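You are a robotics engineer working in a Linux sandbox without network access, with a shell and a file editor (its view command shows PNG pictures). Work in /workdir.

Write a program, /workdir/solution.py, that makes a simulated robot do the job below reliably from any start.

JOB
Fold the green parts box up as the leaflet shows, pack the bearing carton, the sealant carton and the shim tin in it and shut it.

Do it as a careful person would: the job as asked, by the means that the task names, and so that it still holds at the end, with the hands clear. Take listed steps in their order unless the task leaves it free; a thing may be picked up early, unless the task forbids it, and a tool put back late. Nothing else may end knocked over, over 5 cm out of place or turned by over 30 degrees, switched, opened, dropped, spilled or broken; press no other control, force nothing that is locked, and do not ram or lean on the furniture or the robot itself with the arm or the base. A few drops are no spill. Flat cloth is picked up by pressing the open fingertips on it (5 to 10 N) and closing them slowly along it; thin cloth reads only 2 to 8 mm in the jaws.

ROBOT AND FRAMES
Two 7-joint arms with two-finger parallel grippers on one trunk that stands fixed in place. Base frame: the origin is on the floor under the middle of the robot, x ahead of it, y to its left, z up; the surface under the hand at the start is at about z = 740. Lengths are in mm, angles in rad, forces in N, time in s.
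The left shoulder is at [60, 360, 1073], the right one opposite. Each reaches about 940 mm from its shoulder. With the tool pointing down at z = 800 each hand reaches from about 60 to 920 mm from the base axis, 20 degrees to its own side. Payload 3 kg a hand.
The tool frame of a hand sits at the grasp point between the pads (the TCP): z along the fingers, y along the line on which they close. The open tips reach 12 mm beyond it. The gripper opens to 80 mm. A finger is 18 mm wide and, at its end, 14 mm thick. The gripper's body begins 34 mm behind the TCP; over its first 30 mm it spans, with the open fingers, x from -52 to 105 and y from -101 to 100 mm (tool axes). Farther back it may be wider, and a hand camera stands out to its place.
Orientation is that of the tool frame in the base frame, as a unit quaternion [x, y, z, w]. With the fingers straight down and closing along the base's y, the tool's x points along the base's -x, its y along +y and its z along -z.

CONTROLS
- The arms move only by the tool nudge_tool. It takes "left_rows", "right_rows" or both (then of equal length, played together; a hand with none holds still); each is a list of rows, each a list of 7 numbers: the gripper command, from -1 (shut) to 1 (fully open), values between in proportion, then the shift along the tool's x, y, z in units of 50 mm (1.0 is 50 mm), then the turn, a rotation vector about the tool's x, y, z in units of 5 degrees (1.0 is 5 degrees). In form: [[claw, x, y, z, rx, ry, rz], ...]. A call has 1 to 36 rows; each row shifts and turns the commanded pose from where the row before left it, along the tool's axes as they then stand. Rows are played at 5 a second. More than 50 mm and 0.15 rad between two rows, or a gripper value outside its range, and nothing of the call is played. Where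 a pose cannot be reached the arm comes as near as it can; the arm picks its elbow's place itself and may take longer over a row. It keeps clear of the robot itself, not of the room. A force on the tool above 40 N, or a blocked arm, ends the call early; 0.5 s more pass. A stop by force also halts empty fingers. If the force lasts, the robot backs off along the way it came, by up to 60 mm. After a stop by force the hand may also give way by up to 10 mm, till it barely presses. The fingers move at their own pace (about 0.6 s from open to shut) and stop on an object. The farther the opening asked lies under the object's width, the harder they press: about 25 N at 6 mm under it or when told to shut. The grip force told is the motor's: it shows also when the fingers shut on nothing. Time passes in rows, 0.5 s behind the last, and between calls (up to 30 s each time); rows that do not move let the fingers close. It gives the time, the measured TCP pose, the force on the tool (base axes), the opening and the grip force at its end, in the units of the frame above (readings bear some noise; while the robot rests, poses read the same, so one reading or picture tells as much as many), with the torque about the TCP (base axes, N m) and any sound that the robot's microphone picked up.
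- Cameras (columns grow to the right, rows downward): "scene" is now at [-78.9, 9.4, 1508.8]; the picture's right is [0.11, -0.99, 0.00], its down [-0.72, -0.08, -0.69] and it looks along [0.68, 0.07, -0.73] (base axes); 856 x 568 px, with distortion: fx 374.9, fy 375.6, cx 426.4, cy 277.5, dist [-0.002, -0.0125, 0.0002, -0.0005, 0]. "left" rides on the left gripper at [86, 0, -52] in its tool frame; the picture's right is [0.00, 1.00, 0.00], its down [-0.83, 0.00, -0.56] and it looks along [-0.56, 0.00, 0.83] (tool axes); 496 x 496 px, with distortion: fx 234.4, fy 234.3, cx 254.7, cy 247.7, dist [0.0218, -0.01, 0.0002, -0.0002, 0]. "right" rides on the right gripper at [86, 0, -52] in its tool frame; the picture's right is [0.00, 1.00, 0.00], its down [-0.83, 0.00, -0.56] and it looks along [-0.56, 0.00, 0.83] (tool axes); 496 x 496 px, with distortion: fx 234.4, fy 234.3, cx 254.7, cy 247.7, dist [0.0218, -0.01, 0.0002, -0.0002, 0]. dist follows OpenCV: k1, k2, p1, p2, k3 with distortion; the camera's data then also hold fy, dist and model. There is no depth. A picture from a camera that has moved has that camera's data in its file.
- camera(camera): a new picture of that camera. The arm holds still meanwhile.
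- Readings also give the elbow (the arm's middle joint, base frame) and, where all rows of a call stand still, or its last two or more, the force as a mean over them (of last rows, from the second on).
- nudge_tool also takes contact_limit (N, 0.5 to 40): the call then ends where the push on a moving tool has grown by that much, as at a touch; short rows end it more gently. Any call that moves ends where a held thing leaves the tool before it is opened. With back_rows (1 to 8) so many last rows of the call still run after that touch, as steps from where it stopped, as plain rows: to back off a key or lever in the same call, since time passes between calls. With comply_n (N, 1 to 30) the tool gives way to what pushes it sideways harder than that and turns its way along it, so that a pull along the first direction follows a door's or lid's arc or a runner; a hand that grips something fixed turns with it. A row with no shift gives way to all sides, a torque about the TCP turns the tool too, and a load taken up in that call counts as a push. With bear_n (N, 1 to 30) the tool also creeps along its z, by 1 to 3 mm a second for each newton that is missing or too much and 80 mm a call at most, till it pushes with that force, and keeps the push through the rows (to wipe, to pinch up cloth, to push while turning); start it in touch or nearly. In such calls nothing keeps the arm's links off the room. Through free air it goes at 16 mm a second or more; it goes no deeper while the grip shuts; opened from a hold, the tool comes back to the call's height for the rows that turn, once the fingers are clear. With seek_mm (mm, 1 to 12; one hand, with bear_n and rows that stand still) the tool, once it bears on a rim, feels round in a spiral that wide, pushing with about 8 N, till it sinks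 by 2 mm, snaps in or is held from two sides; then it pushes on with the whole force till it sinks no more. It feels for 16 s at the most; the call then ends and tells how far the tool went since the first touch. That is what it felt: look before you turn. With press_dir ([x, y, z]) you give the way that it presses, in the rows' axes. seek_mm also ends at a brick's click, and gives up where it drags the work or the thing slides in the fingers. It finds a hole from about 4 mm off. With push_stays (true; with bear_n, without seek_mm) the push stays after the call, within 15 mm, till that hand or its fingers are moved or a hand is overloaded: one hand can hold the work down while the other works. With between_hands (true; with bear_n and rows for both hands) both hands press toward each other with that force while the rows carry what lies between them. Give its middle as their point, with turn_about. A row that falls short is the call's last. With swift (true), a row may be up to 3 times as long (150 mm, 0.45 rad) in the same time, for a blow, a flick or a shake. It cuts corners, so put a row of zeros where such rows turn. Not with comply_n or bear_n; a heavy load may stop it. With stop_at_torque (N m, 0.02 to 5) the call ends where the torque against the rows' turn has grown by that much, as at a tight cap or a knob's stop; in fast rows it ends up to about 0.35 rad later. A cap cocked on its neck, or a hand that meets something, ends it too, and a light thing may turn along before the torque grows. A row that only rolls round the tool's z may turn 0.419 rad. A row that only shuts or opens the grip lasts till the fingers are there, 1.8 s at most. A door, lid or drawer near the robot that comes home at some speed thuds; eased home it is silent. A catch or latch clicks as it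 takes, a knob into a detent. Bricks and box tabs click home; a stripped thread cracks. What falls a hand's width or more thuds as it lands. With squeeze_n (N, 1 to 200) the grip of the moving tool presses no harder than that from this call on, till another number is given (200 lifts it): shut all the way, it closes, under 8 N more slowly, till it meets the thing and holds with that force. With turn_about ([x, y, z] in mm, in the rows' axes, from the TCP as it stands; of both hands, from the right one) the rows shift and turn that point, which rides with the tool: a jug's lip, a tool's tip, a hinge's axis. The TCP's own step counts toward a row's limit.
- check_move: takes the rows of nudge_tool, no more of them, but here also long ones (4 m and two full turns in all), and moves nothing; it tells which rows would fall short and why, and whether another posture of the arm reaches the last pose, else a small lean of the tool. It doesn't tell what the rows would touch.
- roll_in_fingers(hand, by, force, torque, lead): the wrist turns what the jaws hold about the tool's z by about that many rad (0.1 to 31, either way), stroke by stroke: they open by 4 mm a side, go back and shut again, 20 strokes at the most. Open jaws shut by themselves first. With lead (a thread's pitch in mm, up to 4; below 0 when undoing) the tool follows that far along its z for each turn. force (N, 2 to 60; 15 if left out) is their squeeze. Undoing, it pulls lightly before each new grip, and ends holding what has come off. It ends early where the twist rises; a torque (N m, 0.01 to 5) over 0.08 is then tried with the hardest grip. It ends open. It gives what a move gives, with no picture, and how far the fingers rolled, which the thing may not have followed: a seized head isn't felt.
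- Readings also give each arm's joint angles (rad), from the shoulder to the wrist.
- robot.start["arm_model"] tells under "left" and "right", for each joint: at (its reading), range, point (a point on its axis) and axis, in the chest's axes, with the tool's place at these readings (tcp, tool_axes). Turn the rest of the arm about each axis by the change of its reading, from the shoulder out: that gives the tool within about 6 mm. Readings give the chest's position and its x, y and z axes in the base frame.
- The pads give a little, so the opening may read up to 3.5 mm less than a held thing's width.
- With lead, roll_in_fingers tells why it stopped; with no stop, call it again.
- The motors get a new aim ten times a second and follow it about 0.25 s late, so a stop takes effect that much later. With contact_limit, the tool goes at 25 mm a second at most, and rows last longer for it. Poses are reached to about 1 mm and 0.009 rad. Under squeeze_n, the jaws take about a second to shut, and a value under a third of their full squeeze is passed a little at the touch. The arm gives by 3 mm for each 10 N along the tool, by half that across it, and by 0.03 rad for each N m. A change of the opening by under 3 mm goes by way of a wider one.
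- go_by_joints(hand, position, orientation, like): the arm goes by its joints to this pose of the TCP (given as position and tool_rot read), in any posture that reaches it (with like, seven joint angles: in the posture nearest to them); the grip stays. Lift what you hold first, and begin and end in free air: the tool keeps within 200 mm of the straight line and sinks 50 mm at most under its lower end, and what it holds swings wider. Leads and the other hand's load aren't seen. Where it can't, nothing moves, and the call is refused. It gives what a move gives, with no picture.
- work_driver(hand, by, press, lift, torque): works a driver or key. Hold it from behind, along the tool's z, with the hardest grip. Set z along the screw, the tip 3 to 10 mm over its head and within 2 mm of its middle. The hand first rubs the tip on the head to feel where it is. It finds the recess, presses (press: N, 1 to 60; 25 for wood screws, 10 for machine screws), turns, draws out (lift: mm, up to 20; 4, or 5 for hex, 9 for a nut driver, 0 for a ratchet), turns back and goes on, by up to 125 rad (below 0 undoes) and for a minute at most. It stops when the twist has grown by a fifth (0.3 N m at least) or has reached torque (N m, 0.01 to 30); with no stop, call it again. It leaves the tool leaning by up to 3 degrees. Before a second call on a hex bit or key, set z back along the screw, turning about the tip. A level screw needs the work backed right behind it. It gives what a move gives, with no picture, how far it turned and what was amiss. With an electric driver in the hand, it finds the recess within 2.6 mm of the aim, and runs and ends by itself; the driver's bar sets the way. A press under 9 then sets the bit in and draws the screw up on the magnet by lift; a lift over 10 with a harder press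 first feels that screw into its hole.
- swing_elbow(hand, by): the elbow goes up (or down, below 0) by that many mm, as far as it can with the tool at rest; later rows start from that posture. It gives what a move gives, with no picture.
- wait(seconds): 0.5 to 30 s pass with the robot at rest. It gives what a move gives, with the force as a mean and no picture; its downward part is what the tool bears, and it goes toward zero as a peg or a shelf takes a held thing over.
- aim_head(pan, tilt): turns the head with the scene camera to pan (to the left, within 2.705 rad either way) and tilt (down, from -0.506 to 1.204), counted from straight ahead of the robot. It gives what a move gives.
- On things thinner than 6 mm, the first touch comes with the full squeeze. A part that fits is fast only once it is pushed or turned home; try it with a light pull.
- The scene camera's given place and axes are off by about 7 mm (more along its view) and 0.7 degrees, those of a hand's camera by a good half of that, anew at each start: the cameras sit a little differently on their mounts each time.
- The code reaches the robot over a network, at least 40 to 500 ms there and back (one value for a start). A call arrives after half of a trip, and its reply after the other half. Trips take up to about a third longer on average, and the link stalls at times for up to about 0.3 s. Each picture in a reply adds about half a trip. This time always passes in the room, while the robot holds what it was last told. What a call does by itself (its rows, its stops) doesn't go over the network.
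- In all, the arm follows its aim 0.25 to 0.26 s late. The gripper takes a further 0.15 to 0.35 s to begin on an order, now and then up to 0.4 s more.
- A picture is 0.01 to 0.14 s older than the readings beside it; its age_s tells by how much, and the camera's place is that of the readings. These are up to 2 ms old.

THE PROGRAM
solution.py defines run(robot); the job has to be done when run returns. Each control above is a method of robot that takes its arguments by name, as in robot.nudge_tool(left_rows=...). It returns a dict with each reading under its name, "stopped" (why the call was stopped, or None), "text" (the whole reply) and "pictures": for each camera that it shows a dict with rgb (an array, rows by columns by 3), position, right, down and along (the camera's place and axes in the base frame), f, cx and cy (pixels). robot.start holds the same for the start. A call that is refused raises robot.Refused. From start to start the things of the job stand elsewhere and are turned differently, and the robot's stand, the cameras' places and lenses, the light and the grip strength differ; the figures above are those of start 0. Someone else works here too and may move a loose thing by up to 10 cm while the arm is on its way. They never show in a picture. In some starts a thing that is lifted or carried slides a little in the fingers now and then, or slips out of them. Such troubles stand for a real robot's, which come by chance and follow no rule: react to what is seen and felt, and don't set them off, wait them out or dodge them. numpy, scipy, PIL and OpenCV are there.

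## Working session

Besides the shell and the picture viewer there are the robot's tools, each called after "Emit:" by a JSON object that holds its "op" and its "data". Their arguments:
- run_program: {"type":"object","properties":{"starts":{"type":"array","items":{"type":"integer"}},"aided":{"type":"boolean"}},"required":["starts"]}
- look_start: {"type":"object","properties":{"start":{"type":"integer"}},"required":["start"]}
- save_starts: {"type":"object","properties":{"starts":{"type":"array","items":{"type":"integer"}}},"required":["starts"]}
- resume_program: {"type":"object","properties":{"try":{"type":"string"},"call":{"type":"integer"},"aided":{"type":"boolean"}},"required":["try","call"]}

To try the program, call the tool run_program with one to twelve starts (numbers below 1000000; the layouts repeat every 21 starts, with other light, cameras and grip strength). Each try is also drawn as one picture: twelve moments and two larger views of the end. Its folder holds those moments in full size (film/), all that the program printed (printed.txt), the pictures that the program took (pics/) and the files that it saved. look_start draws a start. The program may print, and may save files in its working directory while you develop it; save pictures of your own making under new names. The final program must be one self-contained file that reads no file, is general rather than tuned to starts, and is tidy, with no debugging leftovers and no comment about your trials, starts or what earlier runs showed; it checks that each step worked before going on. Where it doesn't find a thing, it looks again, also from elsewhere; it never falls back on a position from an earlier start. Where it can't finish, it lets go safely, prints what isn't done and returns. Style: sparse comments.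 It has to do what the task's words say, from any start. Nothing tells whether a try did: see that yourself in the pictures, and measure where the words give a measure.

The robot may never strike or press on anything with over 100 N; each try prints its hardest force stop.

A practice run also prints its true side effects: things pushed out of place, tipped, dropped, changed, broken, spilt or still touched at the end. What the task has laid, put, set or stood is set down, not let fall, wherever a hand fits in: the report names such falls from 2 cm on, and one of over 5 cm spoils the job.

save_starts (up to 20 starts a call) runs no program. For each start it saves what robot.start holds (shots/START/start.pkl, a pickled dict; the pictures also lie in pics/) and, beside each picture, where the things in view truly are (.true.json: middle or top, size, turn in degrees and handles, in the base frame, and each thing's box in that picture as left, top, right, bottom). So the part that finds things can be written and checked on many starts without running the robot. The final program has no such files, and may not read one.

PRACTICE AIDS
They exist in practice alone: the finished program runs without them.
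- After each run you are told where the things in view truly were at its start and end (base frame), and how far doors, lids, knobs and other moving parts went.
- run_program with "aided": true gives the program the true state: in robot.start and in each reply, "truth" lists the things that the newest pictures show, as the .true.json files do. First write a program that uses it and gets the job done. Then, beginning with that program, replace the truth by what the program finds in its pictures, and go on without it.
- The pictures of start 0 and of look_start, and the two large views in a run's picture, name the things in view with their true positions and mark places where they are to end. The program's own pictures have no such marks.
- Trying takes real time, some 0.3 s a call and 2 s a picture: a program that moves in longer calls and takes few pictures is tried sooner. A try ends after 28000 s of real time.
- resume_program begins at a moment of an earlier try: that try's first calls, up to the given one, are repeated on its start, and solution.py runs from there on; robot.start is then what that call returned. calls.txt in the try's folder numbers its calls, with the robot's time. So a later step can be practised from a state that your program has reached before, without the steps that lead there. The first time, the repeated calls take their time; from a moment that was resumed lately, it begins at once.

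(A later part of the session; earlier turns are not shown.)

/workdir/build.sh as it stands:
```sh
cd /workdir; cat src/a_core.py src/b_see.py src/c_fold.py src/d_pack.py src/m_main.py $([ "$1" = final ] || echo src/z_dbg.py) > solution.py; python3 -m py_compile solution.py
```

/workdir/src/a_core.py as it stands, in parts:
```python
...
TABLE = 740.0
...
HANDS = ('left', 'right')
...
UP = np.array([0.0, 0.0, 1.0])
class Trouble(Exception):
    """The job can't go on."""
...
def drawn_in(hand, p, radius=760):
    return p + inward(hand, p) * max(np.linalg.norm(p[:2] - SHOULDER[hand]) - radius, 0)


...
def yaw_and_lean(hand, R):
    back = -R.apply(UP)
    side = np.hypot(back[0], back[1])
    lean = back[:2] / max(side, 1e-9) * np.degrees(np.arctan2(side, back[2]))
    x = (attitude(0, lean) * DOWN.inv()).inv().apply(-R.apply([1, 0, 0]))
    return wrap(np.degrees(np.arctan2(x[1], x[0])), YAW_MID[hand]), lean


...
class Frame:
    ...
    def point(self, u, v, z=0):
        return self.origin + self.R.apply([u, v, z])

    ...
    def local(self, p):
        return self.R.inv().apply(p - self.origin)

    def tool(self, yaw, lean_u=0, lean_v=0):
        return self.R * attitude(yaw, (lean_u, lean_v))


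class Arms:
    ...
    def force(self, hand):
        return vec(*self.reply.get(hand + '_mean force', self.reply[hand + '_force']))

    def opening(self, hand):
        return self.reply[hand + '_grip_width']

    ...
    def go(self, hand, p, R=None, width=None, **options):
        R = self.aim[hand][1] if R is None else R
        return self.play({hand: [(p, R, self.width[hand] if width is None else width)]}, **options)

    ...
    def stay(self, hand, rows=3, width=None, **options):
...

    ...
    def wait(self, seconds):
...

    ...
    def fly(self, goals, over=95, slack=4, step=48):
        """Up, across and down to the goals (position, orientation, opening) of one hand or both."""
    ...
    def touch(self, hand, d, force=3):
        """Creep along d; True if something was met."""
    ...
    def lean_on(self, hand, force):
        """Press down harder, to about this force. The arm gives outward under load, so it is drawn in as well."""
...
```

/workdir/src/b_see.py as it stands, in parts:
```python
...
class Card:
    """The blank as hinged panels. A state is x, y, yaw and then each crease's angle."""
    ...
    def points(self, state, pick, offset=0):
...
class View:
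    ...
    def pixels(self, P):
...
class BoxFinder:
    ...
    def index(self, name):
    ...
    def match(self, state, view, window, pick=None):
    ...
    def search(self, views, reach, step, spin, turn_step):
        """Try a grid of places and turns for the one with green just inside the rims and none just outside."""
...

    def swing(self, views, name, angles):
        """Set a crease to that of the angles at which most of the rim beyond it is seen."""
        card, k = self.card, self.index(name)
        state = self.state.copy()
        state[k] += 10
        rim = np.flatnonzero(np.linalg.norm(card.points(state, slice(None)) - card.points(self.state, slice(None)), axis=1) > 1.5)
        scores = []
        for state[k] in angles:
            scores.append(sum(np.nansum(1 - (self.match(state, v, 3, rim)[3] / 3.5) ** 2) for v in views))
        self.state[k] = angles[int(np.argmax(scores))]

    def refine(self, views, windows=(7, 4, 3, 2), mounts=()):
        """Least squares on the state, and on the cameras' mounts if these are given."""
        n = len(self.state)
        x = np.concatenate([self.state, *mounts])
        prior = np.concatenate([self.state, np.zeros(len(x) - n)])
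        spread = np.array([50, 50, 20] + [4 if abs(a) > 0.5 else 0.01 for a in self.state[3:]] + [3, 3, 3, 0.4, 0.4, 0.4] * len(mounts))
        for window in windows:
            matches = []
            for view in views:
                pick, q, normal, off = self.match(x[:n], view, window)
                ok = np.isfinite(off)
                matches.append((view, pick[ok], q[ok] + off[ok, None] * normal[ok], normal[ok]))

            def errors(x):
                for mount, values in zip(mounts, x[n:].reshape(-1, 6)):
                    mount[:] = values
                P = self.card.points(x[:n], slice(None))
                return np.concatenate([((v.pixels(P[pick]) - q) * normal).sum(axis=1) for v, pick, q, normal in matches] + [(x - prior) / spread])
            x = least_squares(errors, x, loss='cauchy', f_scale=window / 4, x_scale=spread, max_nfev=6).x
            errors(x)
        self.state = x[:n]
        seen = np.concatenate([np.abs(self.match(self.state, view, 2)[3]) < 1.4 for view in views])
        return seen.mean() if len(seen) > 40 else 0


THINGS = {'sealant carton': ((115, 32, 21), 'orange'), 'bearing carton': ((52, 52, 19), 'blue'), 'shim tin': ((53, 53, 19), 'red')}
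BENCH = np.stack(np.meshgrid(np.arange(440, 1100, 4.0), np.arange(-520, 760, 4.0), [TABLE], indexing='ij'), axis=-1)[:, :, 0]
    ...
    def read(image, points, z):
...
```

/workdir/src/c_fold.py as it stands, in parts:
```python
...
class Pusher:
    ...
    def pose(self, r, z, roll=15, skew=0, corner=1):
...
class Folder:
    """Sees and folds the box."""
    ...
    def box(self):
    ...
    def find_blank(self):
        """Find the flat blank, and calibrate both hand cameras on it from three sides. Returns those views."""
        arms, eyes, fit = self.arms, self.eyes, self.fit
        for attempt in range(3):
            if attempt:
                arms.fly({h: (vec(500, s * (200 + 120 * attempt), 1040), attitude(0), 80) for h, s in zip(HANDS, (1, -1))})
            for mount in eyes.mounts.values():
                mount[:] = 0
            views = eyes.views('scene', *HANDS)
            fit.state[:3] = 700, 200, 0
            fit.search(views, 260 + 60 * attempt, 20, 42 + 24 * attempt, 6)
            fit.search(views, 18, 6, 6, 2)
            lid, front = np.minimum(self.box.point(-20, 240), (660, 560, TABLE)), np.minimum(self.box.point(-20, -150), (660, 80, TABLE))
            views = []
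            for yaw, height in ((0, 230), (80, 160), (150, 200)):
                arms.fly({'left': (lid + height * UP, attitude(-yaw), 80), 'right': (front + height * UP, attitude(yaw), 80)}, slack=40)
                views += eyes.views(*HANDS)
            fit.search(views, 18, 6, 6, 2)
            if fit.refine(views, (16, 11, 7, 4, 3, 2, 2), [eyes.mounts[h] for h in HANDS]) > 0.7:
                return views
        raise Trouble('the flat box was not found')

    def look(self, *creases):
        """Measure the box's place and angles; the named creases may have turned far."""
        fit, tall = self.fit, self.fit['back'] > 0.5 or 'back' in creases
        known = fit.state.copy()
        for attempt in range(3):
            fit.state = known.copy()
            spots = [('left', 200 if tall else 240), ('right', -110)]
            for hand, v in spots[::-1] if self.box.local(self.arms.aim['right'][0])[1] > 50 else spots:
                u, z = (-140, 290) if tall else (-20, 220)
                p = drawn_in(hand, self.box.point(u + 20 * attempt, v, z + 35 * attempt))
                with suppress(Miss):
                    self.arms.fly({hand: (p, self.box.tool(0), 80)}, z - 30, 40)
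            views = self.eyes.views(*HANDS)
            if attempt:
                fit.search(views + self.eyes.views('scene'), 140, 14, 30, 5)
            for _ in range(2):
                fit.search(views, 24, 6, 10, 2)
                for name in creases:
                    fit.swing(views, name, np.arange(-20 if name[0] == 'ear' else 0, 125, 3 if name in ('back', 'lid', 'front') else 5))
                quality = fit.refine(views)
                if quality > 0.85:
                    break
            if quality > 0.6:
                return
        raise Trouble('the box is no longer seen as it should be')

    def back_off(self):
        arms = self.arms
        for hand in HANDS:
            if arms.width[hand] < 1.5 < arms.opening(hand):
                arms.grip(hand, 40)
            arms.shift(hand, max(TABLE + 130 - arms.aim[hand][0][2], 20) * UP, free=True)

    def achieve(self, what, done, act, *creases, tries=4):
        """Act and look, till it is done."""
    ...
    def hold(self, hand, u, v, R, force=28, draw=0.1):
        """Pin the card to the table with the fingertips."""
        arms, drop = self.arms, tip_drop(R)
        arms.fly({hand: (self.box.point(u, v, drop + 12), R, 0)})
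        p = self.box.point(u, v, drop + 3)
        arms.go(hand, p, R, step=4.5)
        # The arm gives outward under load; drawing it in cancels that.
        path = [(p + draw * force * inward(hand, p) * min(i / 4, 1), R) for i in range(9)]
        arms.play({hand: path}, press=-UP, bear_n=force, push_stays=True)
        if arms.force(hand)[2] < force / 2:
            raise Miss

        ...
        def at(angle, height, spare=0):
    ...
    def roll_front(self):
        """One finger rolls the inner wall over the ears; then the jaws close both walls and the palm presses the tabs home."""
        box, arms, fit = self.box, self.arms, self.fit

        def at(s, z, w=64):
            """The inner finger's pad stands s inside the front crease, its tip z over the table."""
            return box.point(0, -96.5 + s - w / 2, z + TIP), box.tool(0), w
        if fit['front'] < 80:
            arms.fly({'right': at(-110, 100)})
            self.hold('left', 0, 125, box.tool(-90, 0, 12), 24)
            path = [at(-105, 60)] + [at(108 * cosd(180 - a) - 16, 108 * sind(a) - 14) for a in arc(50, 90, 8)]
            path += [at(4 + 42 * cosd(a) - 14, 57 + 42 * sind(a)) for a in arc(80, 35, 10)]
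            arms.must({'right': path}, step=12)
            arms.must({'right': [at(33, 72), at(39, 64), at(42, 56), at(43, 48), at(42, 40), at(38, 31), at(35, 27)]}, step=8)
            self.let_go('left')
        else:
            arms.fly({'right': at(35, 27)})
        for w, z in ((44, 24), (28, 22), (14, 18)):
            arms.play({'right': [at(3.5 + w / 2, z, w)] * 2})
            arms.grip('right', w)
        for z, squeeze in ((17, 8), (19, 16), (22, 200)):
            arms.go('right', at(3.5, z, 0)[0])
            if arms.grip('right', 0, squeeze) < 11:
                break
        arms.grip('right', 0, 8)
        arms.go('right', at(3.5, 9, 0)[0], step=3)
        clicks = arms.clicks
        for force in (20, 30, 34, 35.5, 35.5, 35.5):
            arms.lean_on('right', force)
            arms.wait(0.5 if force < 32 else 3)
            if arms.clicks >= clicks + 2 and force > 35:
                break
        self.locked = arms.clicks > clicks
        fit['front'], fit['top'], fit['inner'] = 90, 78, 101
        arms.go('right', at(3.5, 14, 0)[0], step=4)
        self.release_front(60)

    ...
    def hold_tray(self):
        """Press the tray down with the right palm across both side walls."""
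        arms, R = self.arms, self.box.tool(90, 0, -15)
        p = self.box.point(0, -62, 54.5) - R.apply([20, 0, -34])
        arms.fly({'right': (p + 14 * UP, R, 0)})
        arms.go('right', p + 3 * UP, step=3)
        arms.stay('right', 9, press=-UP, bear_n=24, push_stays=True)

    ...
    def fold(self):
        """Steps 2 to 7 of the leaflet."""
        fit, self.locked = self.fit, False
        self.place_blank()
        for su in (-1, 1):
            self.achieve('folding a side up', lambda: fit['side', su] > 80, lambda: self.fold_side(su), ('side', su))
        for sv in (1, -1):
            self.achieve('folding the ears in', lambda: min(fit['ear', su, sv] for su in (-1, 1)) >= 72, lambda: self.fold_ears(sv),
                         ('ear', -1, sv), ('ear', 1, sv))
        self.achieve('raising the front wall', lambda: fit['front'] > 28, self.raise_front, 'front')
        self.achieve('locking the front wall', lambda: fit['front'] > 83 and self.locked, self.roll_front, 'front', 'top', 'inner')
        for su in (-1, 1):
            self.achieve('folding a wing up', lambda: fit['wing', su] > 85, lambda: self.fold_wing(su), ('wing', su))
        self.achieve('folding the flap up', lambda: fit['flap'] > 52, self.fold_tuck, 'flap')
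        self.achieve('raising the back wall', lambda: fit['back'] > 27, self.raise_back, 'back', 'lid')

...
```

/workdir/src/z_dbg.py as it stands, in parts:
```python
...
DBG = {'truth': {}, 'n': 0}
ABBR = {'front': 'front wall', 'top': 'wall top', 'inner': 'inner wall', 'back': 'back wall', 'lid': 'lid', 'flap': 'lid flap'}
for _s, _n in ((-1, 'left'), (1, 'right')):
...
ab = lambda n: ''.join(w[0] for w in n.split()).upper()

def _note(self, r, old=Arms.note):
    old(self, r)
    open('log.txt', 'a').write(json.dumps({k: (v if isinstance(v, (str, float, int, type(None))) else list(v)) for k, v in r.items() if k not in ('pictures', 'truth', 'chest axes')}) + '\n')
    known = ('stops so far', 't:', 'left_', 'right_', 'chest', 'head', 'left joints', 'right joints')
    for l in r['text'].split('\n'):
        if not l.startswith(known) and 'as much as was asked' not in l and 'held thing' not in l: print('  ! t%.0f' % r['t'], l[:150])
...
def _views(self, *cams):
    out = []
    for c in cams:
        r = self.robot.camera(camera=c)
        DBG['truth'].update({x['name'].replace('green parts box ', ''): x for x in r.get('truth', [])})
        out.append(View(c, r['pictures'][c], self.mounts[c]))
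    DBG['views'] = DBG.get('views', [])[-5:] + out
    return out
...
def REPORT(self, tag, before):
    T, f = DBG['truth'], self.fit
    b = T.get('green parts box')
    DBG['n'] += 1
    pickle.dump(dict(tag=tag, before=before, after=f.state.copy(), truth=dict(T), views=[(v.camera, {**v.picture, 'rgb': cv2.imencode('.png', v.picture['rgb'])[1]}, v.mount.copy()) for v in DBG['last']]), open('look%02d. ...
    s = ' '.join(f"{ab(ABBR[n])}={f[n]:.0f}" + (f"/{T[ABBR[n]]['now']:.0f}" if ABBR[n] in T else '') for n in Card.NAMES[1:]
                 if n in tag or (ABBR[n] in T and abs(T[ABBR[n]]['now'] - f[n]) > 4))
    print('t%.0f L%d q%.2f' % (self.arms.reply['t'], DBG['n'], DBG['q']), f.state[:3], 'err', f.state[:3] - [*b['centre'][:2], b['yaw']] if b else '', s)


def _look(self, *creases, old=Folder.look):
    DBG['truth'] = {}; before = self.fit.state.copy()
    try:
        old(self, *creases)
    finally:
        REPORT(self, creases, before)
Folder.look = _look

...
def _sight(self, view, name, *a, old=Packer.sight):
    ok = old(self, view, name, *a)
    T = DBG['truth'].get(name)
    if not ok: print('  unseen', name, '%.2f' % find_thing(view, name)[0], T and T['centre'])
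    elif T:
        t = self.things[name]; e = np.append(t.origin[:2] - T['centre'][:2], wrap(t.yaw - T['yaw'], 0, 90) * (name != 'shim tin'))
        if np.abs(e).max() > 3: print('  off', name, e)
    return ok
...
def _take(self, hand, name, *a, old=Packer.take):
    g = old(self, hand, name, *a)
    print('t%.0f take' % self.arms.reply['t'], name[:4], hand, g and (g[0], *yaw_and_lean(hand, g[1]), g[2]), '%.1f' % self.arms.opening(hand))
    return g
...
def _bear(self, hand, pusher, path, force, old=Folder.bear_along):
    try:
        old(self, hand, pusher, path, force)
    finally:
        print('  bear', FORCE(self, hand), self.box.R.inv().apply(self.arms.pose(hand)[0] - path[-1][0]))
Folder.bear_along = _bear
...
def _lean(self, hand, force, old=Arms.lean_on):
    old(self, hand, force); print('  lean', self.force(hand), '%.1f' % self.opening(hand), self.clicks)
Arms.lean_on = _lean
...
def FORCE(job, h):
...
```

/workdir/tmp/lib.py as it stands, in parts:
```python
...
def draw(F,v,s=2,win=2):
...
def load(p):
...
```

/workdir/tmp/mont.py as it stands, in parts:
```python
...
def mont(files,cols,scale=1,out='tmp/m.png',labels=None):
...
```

```bash
cd /workdir && python3 - <<'EOF'
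s=open('src/b_see.py').read()
old=s[s.index("    def swing(self"):s.index("THINGS = {")]
new='''    def swing(self, views, names, options):
        """Set these creases to that of the options which the rims beyond them agree with best."""
        card, ks = self.card, [self.index(name) for name in names]
        state = self.state.copy()
        state[ks] += 10
        rim = np.flatnonzero(np.linalg.norm(card.points(state, slice(None)) - card.points(self.state, slice(None)), axis=1) > 1.5)
        options, scores = [self.state[ks], *options], []
        for state[ks] in options:
            scores.append(sum(np.nan_to_num(1 - (self.match(state, v, 3, rim)[3] / 3.5) ** 2, nan=-0.6).sum() for v in views))
        scores[0] += 3
        self.state[ks] = options[int(np.argmax(scores))]

    def refine(self, views, windows=(7, 4, 3, 3), mounts=()):
        """Least squares on the state, and on the cameras' mounts if these are given. Returns the share of the rim that fits."""
        n = len(self.state)
        x = np.concatenate([self.state, *mounts])
        prior = np.concatenate([self.state, np.zeros(len(x) - n)])
        spread = np.array([50, 50, 20] + [2.5 if abs(a) > 0.5 else 0.01 for a in self.state[3:]] + [3, 3, 3, 0.4, 0.4, 0.4] * len(mounts))
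        for window in windows:
            matches = []
            for view in views:
                pick, q, normal, off = self.match(x[:n], view, window)
                ok = np.isfinite(off)
                matches.append((view, pick[ok], q[ok] + off[ok, None] * normal[ok], normal[ok]))

            def errors(x):
                for mount, values in zip(mounts, x[n:].reshape(-1, 6)):
                    mount[:] = values
                P = self.card.points(x[:n], slice(None))
                return np.concatenate([((v.pixels(P[pick]) - q) * normal).sum(axis=1) for v, pick, q, normal in matches] + [(x - prior) / spread])
            x = least_squares(errors, x, bounds=(prior - 4 * spread, prior + 4 * spread), loss='soft_l1', f_scale=0.7, x_scale=spread, max_nfev=7).x
            errors(x)
        self.state = x[:n]
        seen = np.concatenate([np.abs(self.match(self.state, view, 2)[3]) < 1.4 for view in views])
        return seen.mean() if len(seen) > 40 else 0


'''
s=s.replace(old,new)
s=s.replace("x = np.concatenate([self.state, *mounts])\n        prior = np.concatenate([self.state, np.zeros(len(x) - n)])","x = prior = np.concatenate([self.state, np.zeros(6 * len(mounts))])")
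open('src/b_see.py','w').write(s)

s=open('src/c_fold.py').read()
s=s.replace("(16, 11, 7, 4, 3, 2, 2)","(16, 11, 7, 5, 4, 3)")
old=s[s.index("    def look(self"):s.index("    def back_off(self):")]
new='''    def look(self, *creases):
        """Measure the box's place and angles; the named creases may have turned far."""
        fit, tall = self.fit, self.fit['back'] > 0.5 or 'back' in creases
        known = fit.state.copy()
        for attempt in range(3):
            fit.state = known.copy()
            spots = [('left', (-140, 200, 290), 0), ('right', (-140, -110, 290), 0)] if tall else [('left', (0, 235, 220), -90), ('right', (0, -110, 220), 90)]
            for hand, (u, v, z), yaw in spots[::-1] if self.box.local(self.arms.aim['right'][0])[1] > 50 else spots:
                p = drawn_in(hand, self.box.point(u + 20 * attempt, v, z + 35 * attempt))
                with suppress(Miss):
                    self.arms.fly({hand: (p, self.box.tool(yaw), 80)}, z - 30, 40)
            views = self.eyes.views(*HANDS)
            if attempt:
                fit.search(views + self.eyes.views('scene'), 140, 14, 30, 5)
            if self.measure(views, creases) > 0.6:
                return
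        raise Trouble('the box is no longer seen as it should be')

    def measure(self, views, creases):
        fit = self.fit
        for _ in range(2):
            fit.search(views, 24, 6, 10, 2)
            fit.refine(views, (7, 4))
            for name in creases:
                if name == 'inner':
                    fit.swing(views, ('front', 'top', 'inner'), [(90, 90, 90), *product(range(5, 100, 5), (15, 45), (10, 40, 70))])
                else:
                    fit.swing(views, [name], np.arange(-20 if name[0] == 'ear' else 0, 125, 3 if name in ('back', 'lid', 'front') else 5))
            quality = fit.refine(views, (5, 3, 3))
            if quality > 0.8:
                break
        return quality

'''
s=s.replace(old,new)
s=s.replace("p = self.box.point(u, v, drop + 3)","p = self.box.point(u, v, drop + 1.5)")
s=s.replace("""        if fit['front'] < 80:
            arms.fly({'right': at(-110, 100)})""","""        if fit['front'] < 80:
            arms.clicks = 0
            arms.fly({'right': at(-110, 100)})""")
old=s[s.index("        clicks = arms.clicks\n"):s.index("        arms.go('right', at(3.5, 14, 0)[0], step=4)")]
new='''        for force in (20, 30, 34, 35.5, 35.5, 35.5):
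            arms.lean_on('right', force)
            arms.wait(0.5 if force < 32 else 3)
            if arms.clicks >= 2 and (force > 35 or arms.pose('right')[0][2] < TABLE + 22.6):
                break
        fit['front'], fit['top'], fit['inner'] = 90, 90, 90
        for su in (-1, 1):
            fit['side', su], fit['ear', su, -1] = 89.5, 90
'''
s=s.replace(old,new)
s=s.replace("fit, self.locked = self.fit, False","fit = self.fit")
s=s.replace("lambda: fit['front'] > 83 and self.locked, self.roll_front, 'front', 'top', 'inner')","lambda: fit['front'] > 83 and self.arms.clicks >= 2, self.roll_front, 'inner')")
s=s.replace("""        arms.go('right', p + 3 * UP, step=3)
        arms.stay('right', 9""","""        arms.go('right', p + 4 * UP, step=3)
        arms.touch('right', -8 * UP, 2)
        arms.stay('right', 9""")
open('src/c_fold.py','w').write(s)
EOF
cat > tmp/t8.py <<'EOF'
from lib import *
exec(open('/workdir/src/c_fold.py').read())
dbg=open('/workdir/src/z_dbg.py').read(); exec(dbg[dbg.index("ABBR = {"):dbg.index("def _note")])
ims=[]
for p in sys.argv[1:]:
    d=load(p); J=Folder(None,None); F=J.fit; t=time.time(); T=d['truth']
    if 'look01' in p:
        F.state=d['after'].copy(); q=F.refine(d['views'],(16,11,7,5,4,3),[d['M'][h] for h in HANDS])
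    else:
        F.state=d['before'].copy(); tag=d['tag']
        if 'top' in tag: tag=('inner',); F['front']=F['top']=F['inner']=F['ear',1,-1]=F['ear',-1,-1]=90
        q=J.measure(d['views'],tag)
    b=T.get('green parts box')
    s = ' '.join(f"{ab(ABBR[n])}={F[n]:.0f}" + (f"/{T[ABBR[n]]['now']:.0f}" if ABBR[n] in T else '') for n in Card.NAMES[1:]
                 if n in d['tag'] or (ABBR[n] in T and abs(T[ABBR[n]]['now'] - F[n]) > 4))
    print(p[5:],'q%.2f'%q,F.state[:3]-[*b['centre'][:2],b['yaw']] if b else '',s,'%.1fs'%(time.time()-t))
    ims+=[draw(F,v,1.5) for v in d['views']]
if len(ims)<=8: mont(ims,2 if len(ims)<=4 else 4 if len(ims)>6 else 3,0.8 if len(ims)<=6 else 0.65)
EOF
python3 tmp/t8.py runs/037_start*/look*.pkl
```

```text
037_start10/look01.pkl q0.97 [-0.3  0.9  0.1]  3.8s
037_start10/look02.pkl q0.93 [0.1 0.6 0.2]  1.5s
037_start10/look03.pkl q0.95 [0.1 0.6 0. ]  1.5s
037_start10/look04.pkl q0.92 [-0.5  1.1  0.5] LS=87/87 2.2s
037_start10/look05.pkl q0.88 [-0.1  1.1  0.2] RS=86 2.4s
037_start10/look06.pkl q0.85 [-0.1  1.1  0.2] LBE=81/83 RBE=81 3.4s
037_start10/look07.pkl q0.70 [1.1 1.5 0.6] LFE=84/83 RFE=84/85 7.4s
037_start10/look08.pkl q0.79 [0.9 1.  0.9] LFE=79/86 RFE=80/85 6.7s
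037_start10/look09.pkl q0.76 [0.6 0.7 0.9] FW=0/0 LFE=80/86 7.4s
037_start10/look10.pkl q0.73 [-0.5  1.6  0.8] FW=36/38 LFE=81/86 RFE=254/85 6.7s
037_start10/look11.pkl q0.86 [-1.2  1.8 -0.3] FW=85/90 WT=6/90 IW=80/90 5.8s
037_start10/look12.pkl q0.75 [ 0.1  2.1 -0. ] FW=85/90 WT=5/90 IW=68/90 11.1s
037_start10/look13.pkl q0.60 [4.8 1.8 0.9] FW=85/90 WT=5/90 IW=69/89 LS=94/89 11.4s
037_start10/look14.pkl q0.61 [3.8 2.1 1.3] FW=85/90 WT=5/90 IW=69/89 LS=94/89 11.4s
037_start5/look01.pkl q0.98 [ 0.8 -0.5 -0.1]  3.2s
037_start5/look02.pkl q0.99 [ 0.4 -0.4 -0.1]  1.3s
037_start5/look03.pkl q0.99 [ 0.2  0.6 -0.1]  1.1s
037_start5/look04.pkl q0.96 [ 0.5 -0.3 -0.4] LS=87/87 2.0s
037_start5/look05.pkl q0.86 [0.8 0.8 0.2] RS=87/87 2.3s
037_start5/look06.pkl q0.87 [0.7 0.4 0.1] LBE=83/84 RBE=83 2.8s
037_start5/look07.pkl q0.81 [0.5 0.7 0.1] LFE=84/83 RFE=84/85 3.2s
037_start5/look08.pkl q0.87 [-0.5  0.7  0.1] LFE=84/86 RFE=80/85 2.8s
037_start5/look09.pkl q0.80 [-0.   0.7 -0.1] LFE=84/86 RFE=84/85 3.0s
037_start5/look10.pkl q0.81 [0.4 0.6 0.1] LFE=84/86 RFE=85/85 2.6s
```

```bash
cd /workdir && python3 - <<'EOF'
s=open('src/c_fold.py').read()
s=s.replace("product(range(5, 100, 5), (15, 45), (10, 40, 70))","product(range(5, 75, 5), (15, 45), (10, 40, 70))")
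open('src/c_fold.py','w').write(s)
s=open('src/z_dbg.py').read()
s=s.replace("""    finally:
        REPORT(self, creases, before)
""","""    except Trouble:
        print('  LOOK FAILED')
        if not DBG['truth']: raise
    finally:
        REPORT(self, creases, before)
    T = DBG['truth']; b = T.get('green parts box')
    if b and np.abs(self.fit.state[:3] - [*b['centre'][:2], b['yaw']]).max() > 4:
        print('  FIX pose'); self.fit.state[:3] = *b['centre'][:2], b['yaw']
    for n in Card.NAMES[1:]:
        if ABBR[n] in T and abs(T[ABBR[n]]['now'] - self.fit[n]) > (7 if n in creases else 15):
            print('  FIX', n); self.fit[n] = T[ABBR[n]]['now']
""")
s=s.replace("print('  bear', FORCE(self, hand), self.box.R.inv().apply(self.arms.pose(hand)[0] - path[-1][0]))","pass")
s=s.replace("g and (g[0], *yaw_and_lean(hand, g[1]), g[2])","g and '%s lean %s' % (g[0], yaw_and_lean(hand, g[1])[1])")
s=s.replace("old(self, hand, force); print('  lean', self.force(hand), '%.1f' % self.opening(hand), self.clicks)","old(self, hand, force); print('  lean %.0f z%.1f w%.1f' % (self.force(hand)[2], self.pose(hand)[0][2], self.opening(hand)), self.clicks, end='')")
s=s.replace("if np.abs(e).max() > 3:","if np.abs(e).max() > 4:")
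open('src/z_dbg.py','w').write(s)
EOF
python3 tmp/mock.py 0 18 && sh build.sh
```

```text
0 The box is folded, packed and shut.
    297 857 10s ['ra0', 'ra0', 'ri0', 'ra0', 'ra0', 'ri0'] []
18 The box is folded, packed and shut.
    297 868 8s ['ra0', 'ra40', 'ri10', 'ra0', 'ra0', 'ri0'] []
```

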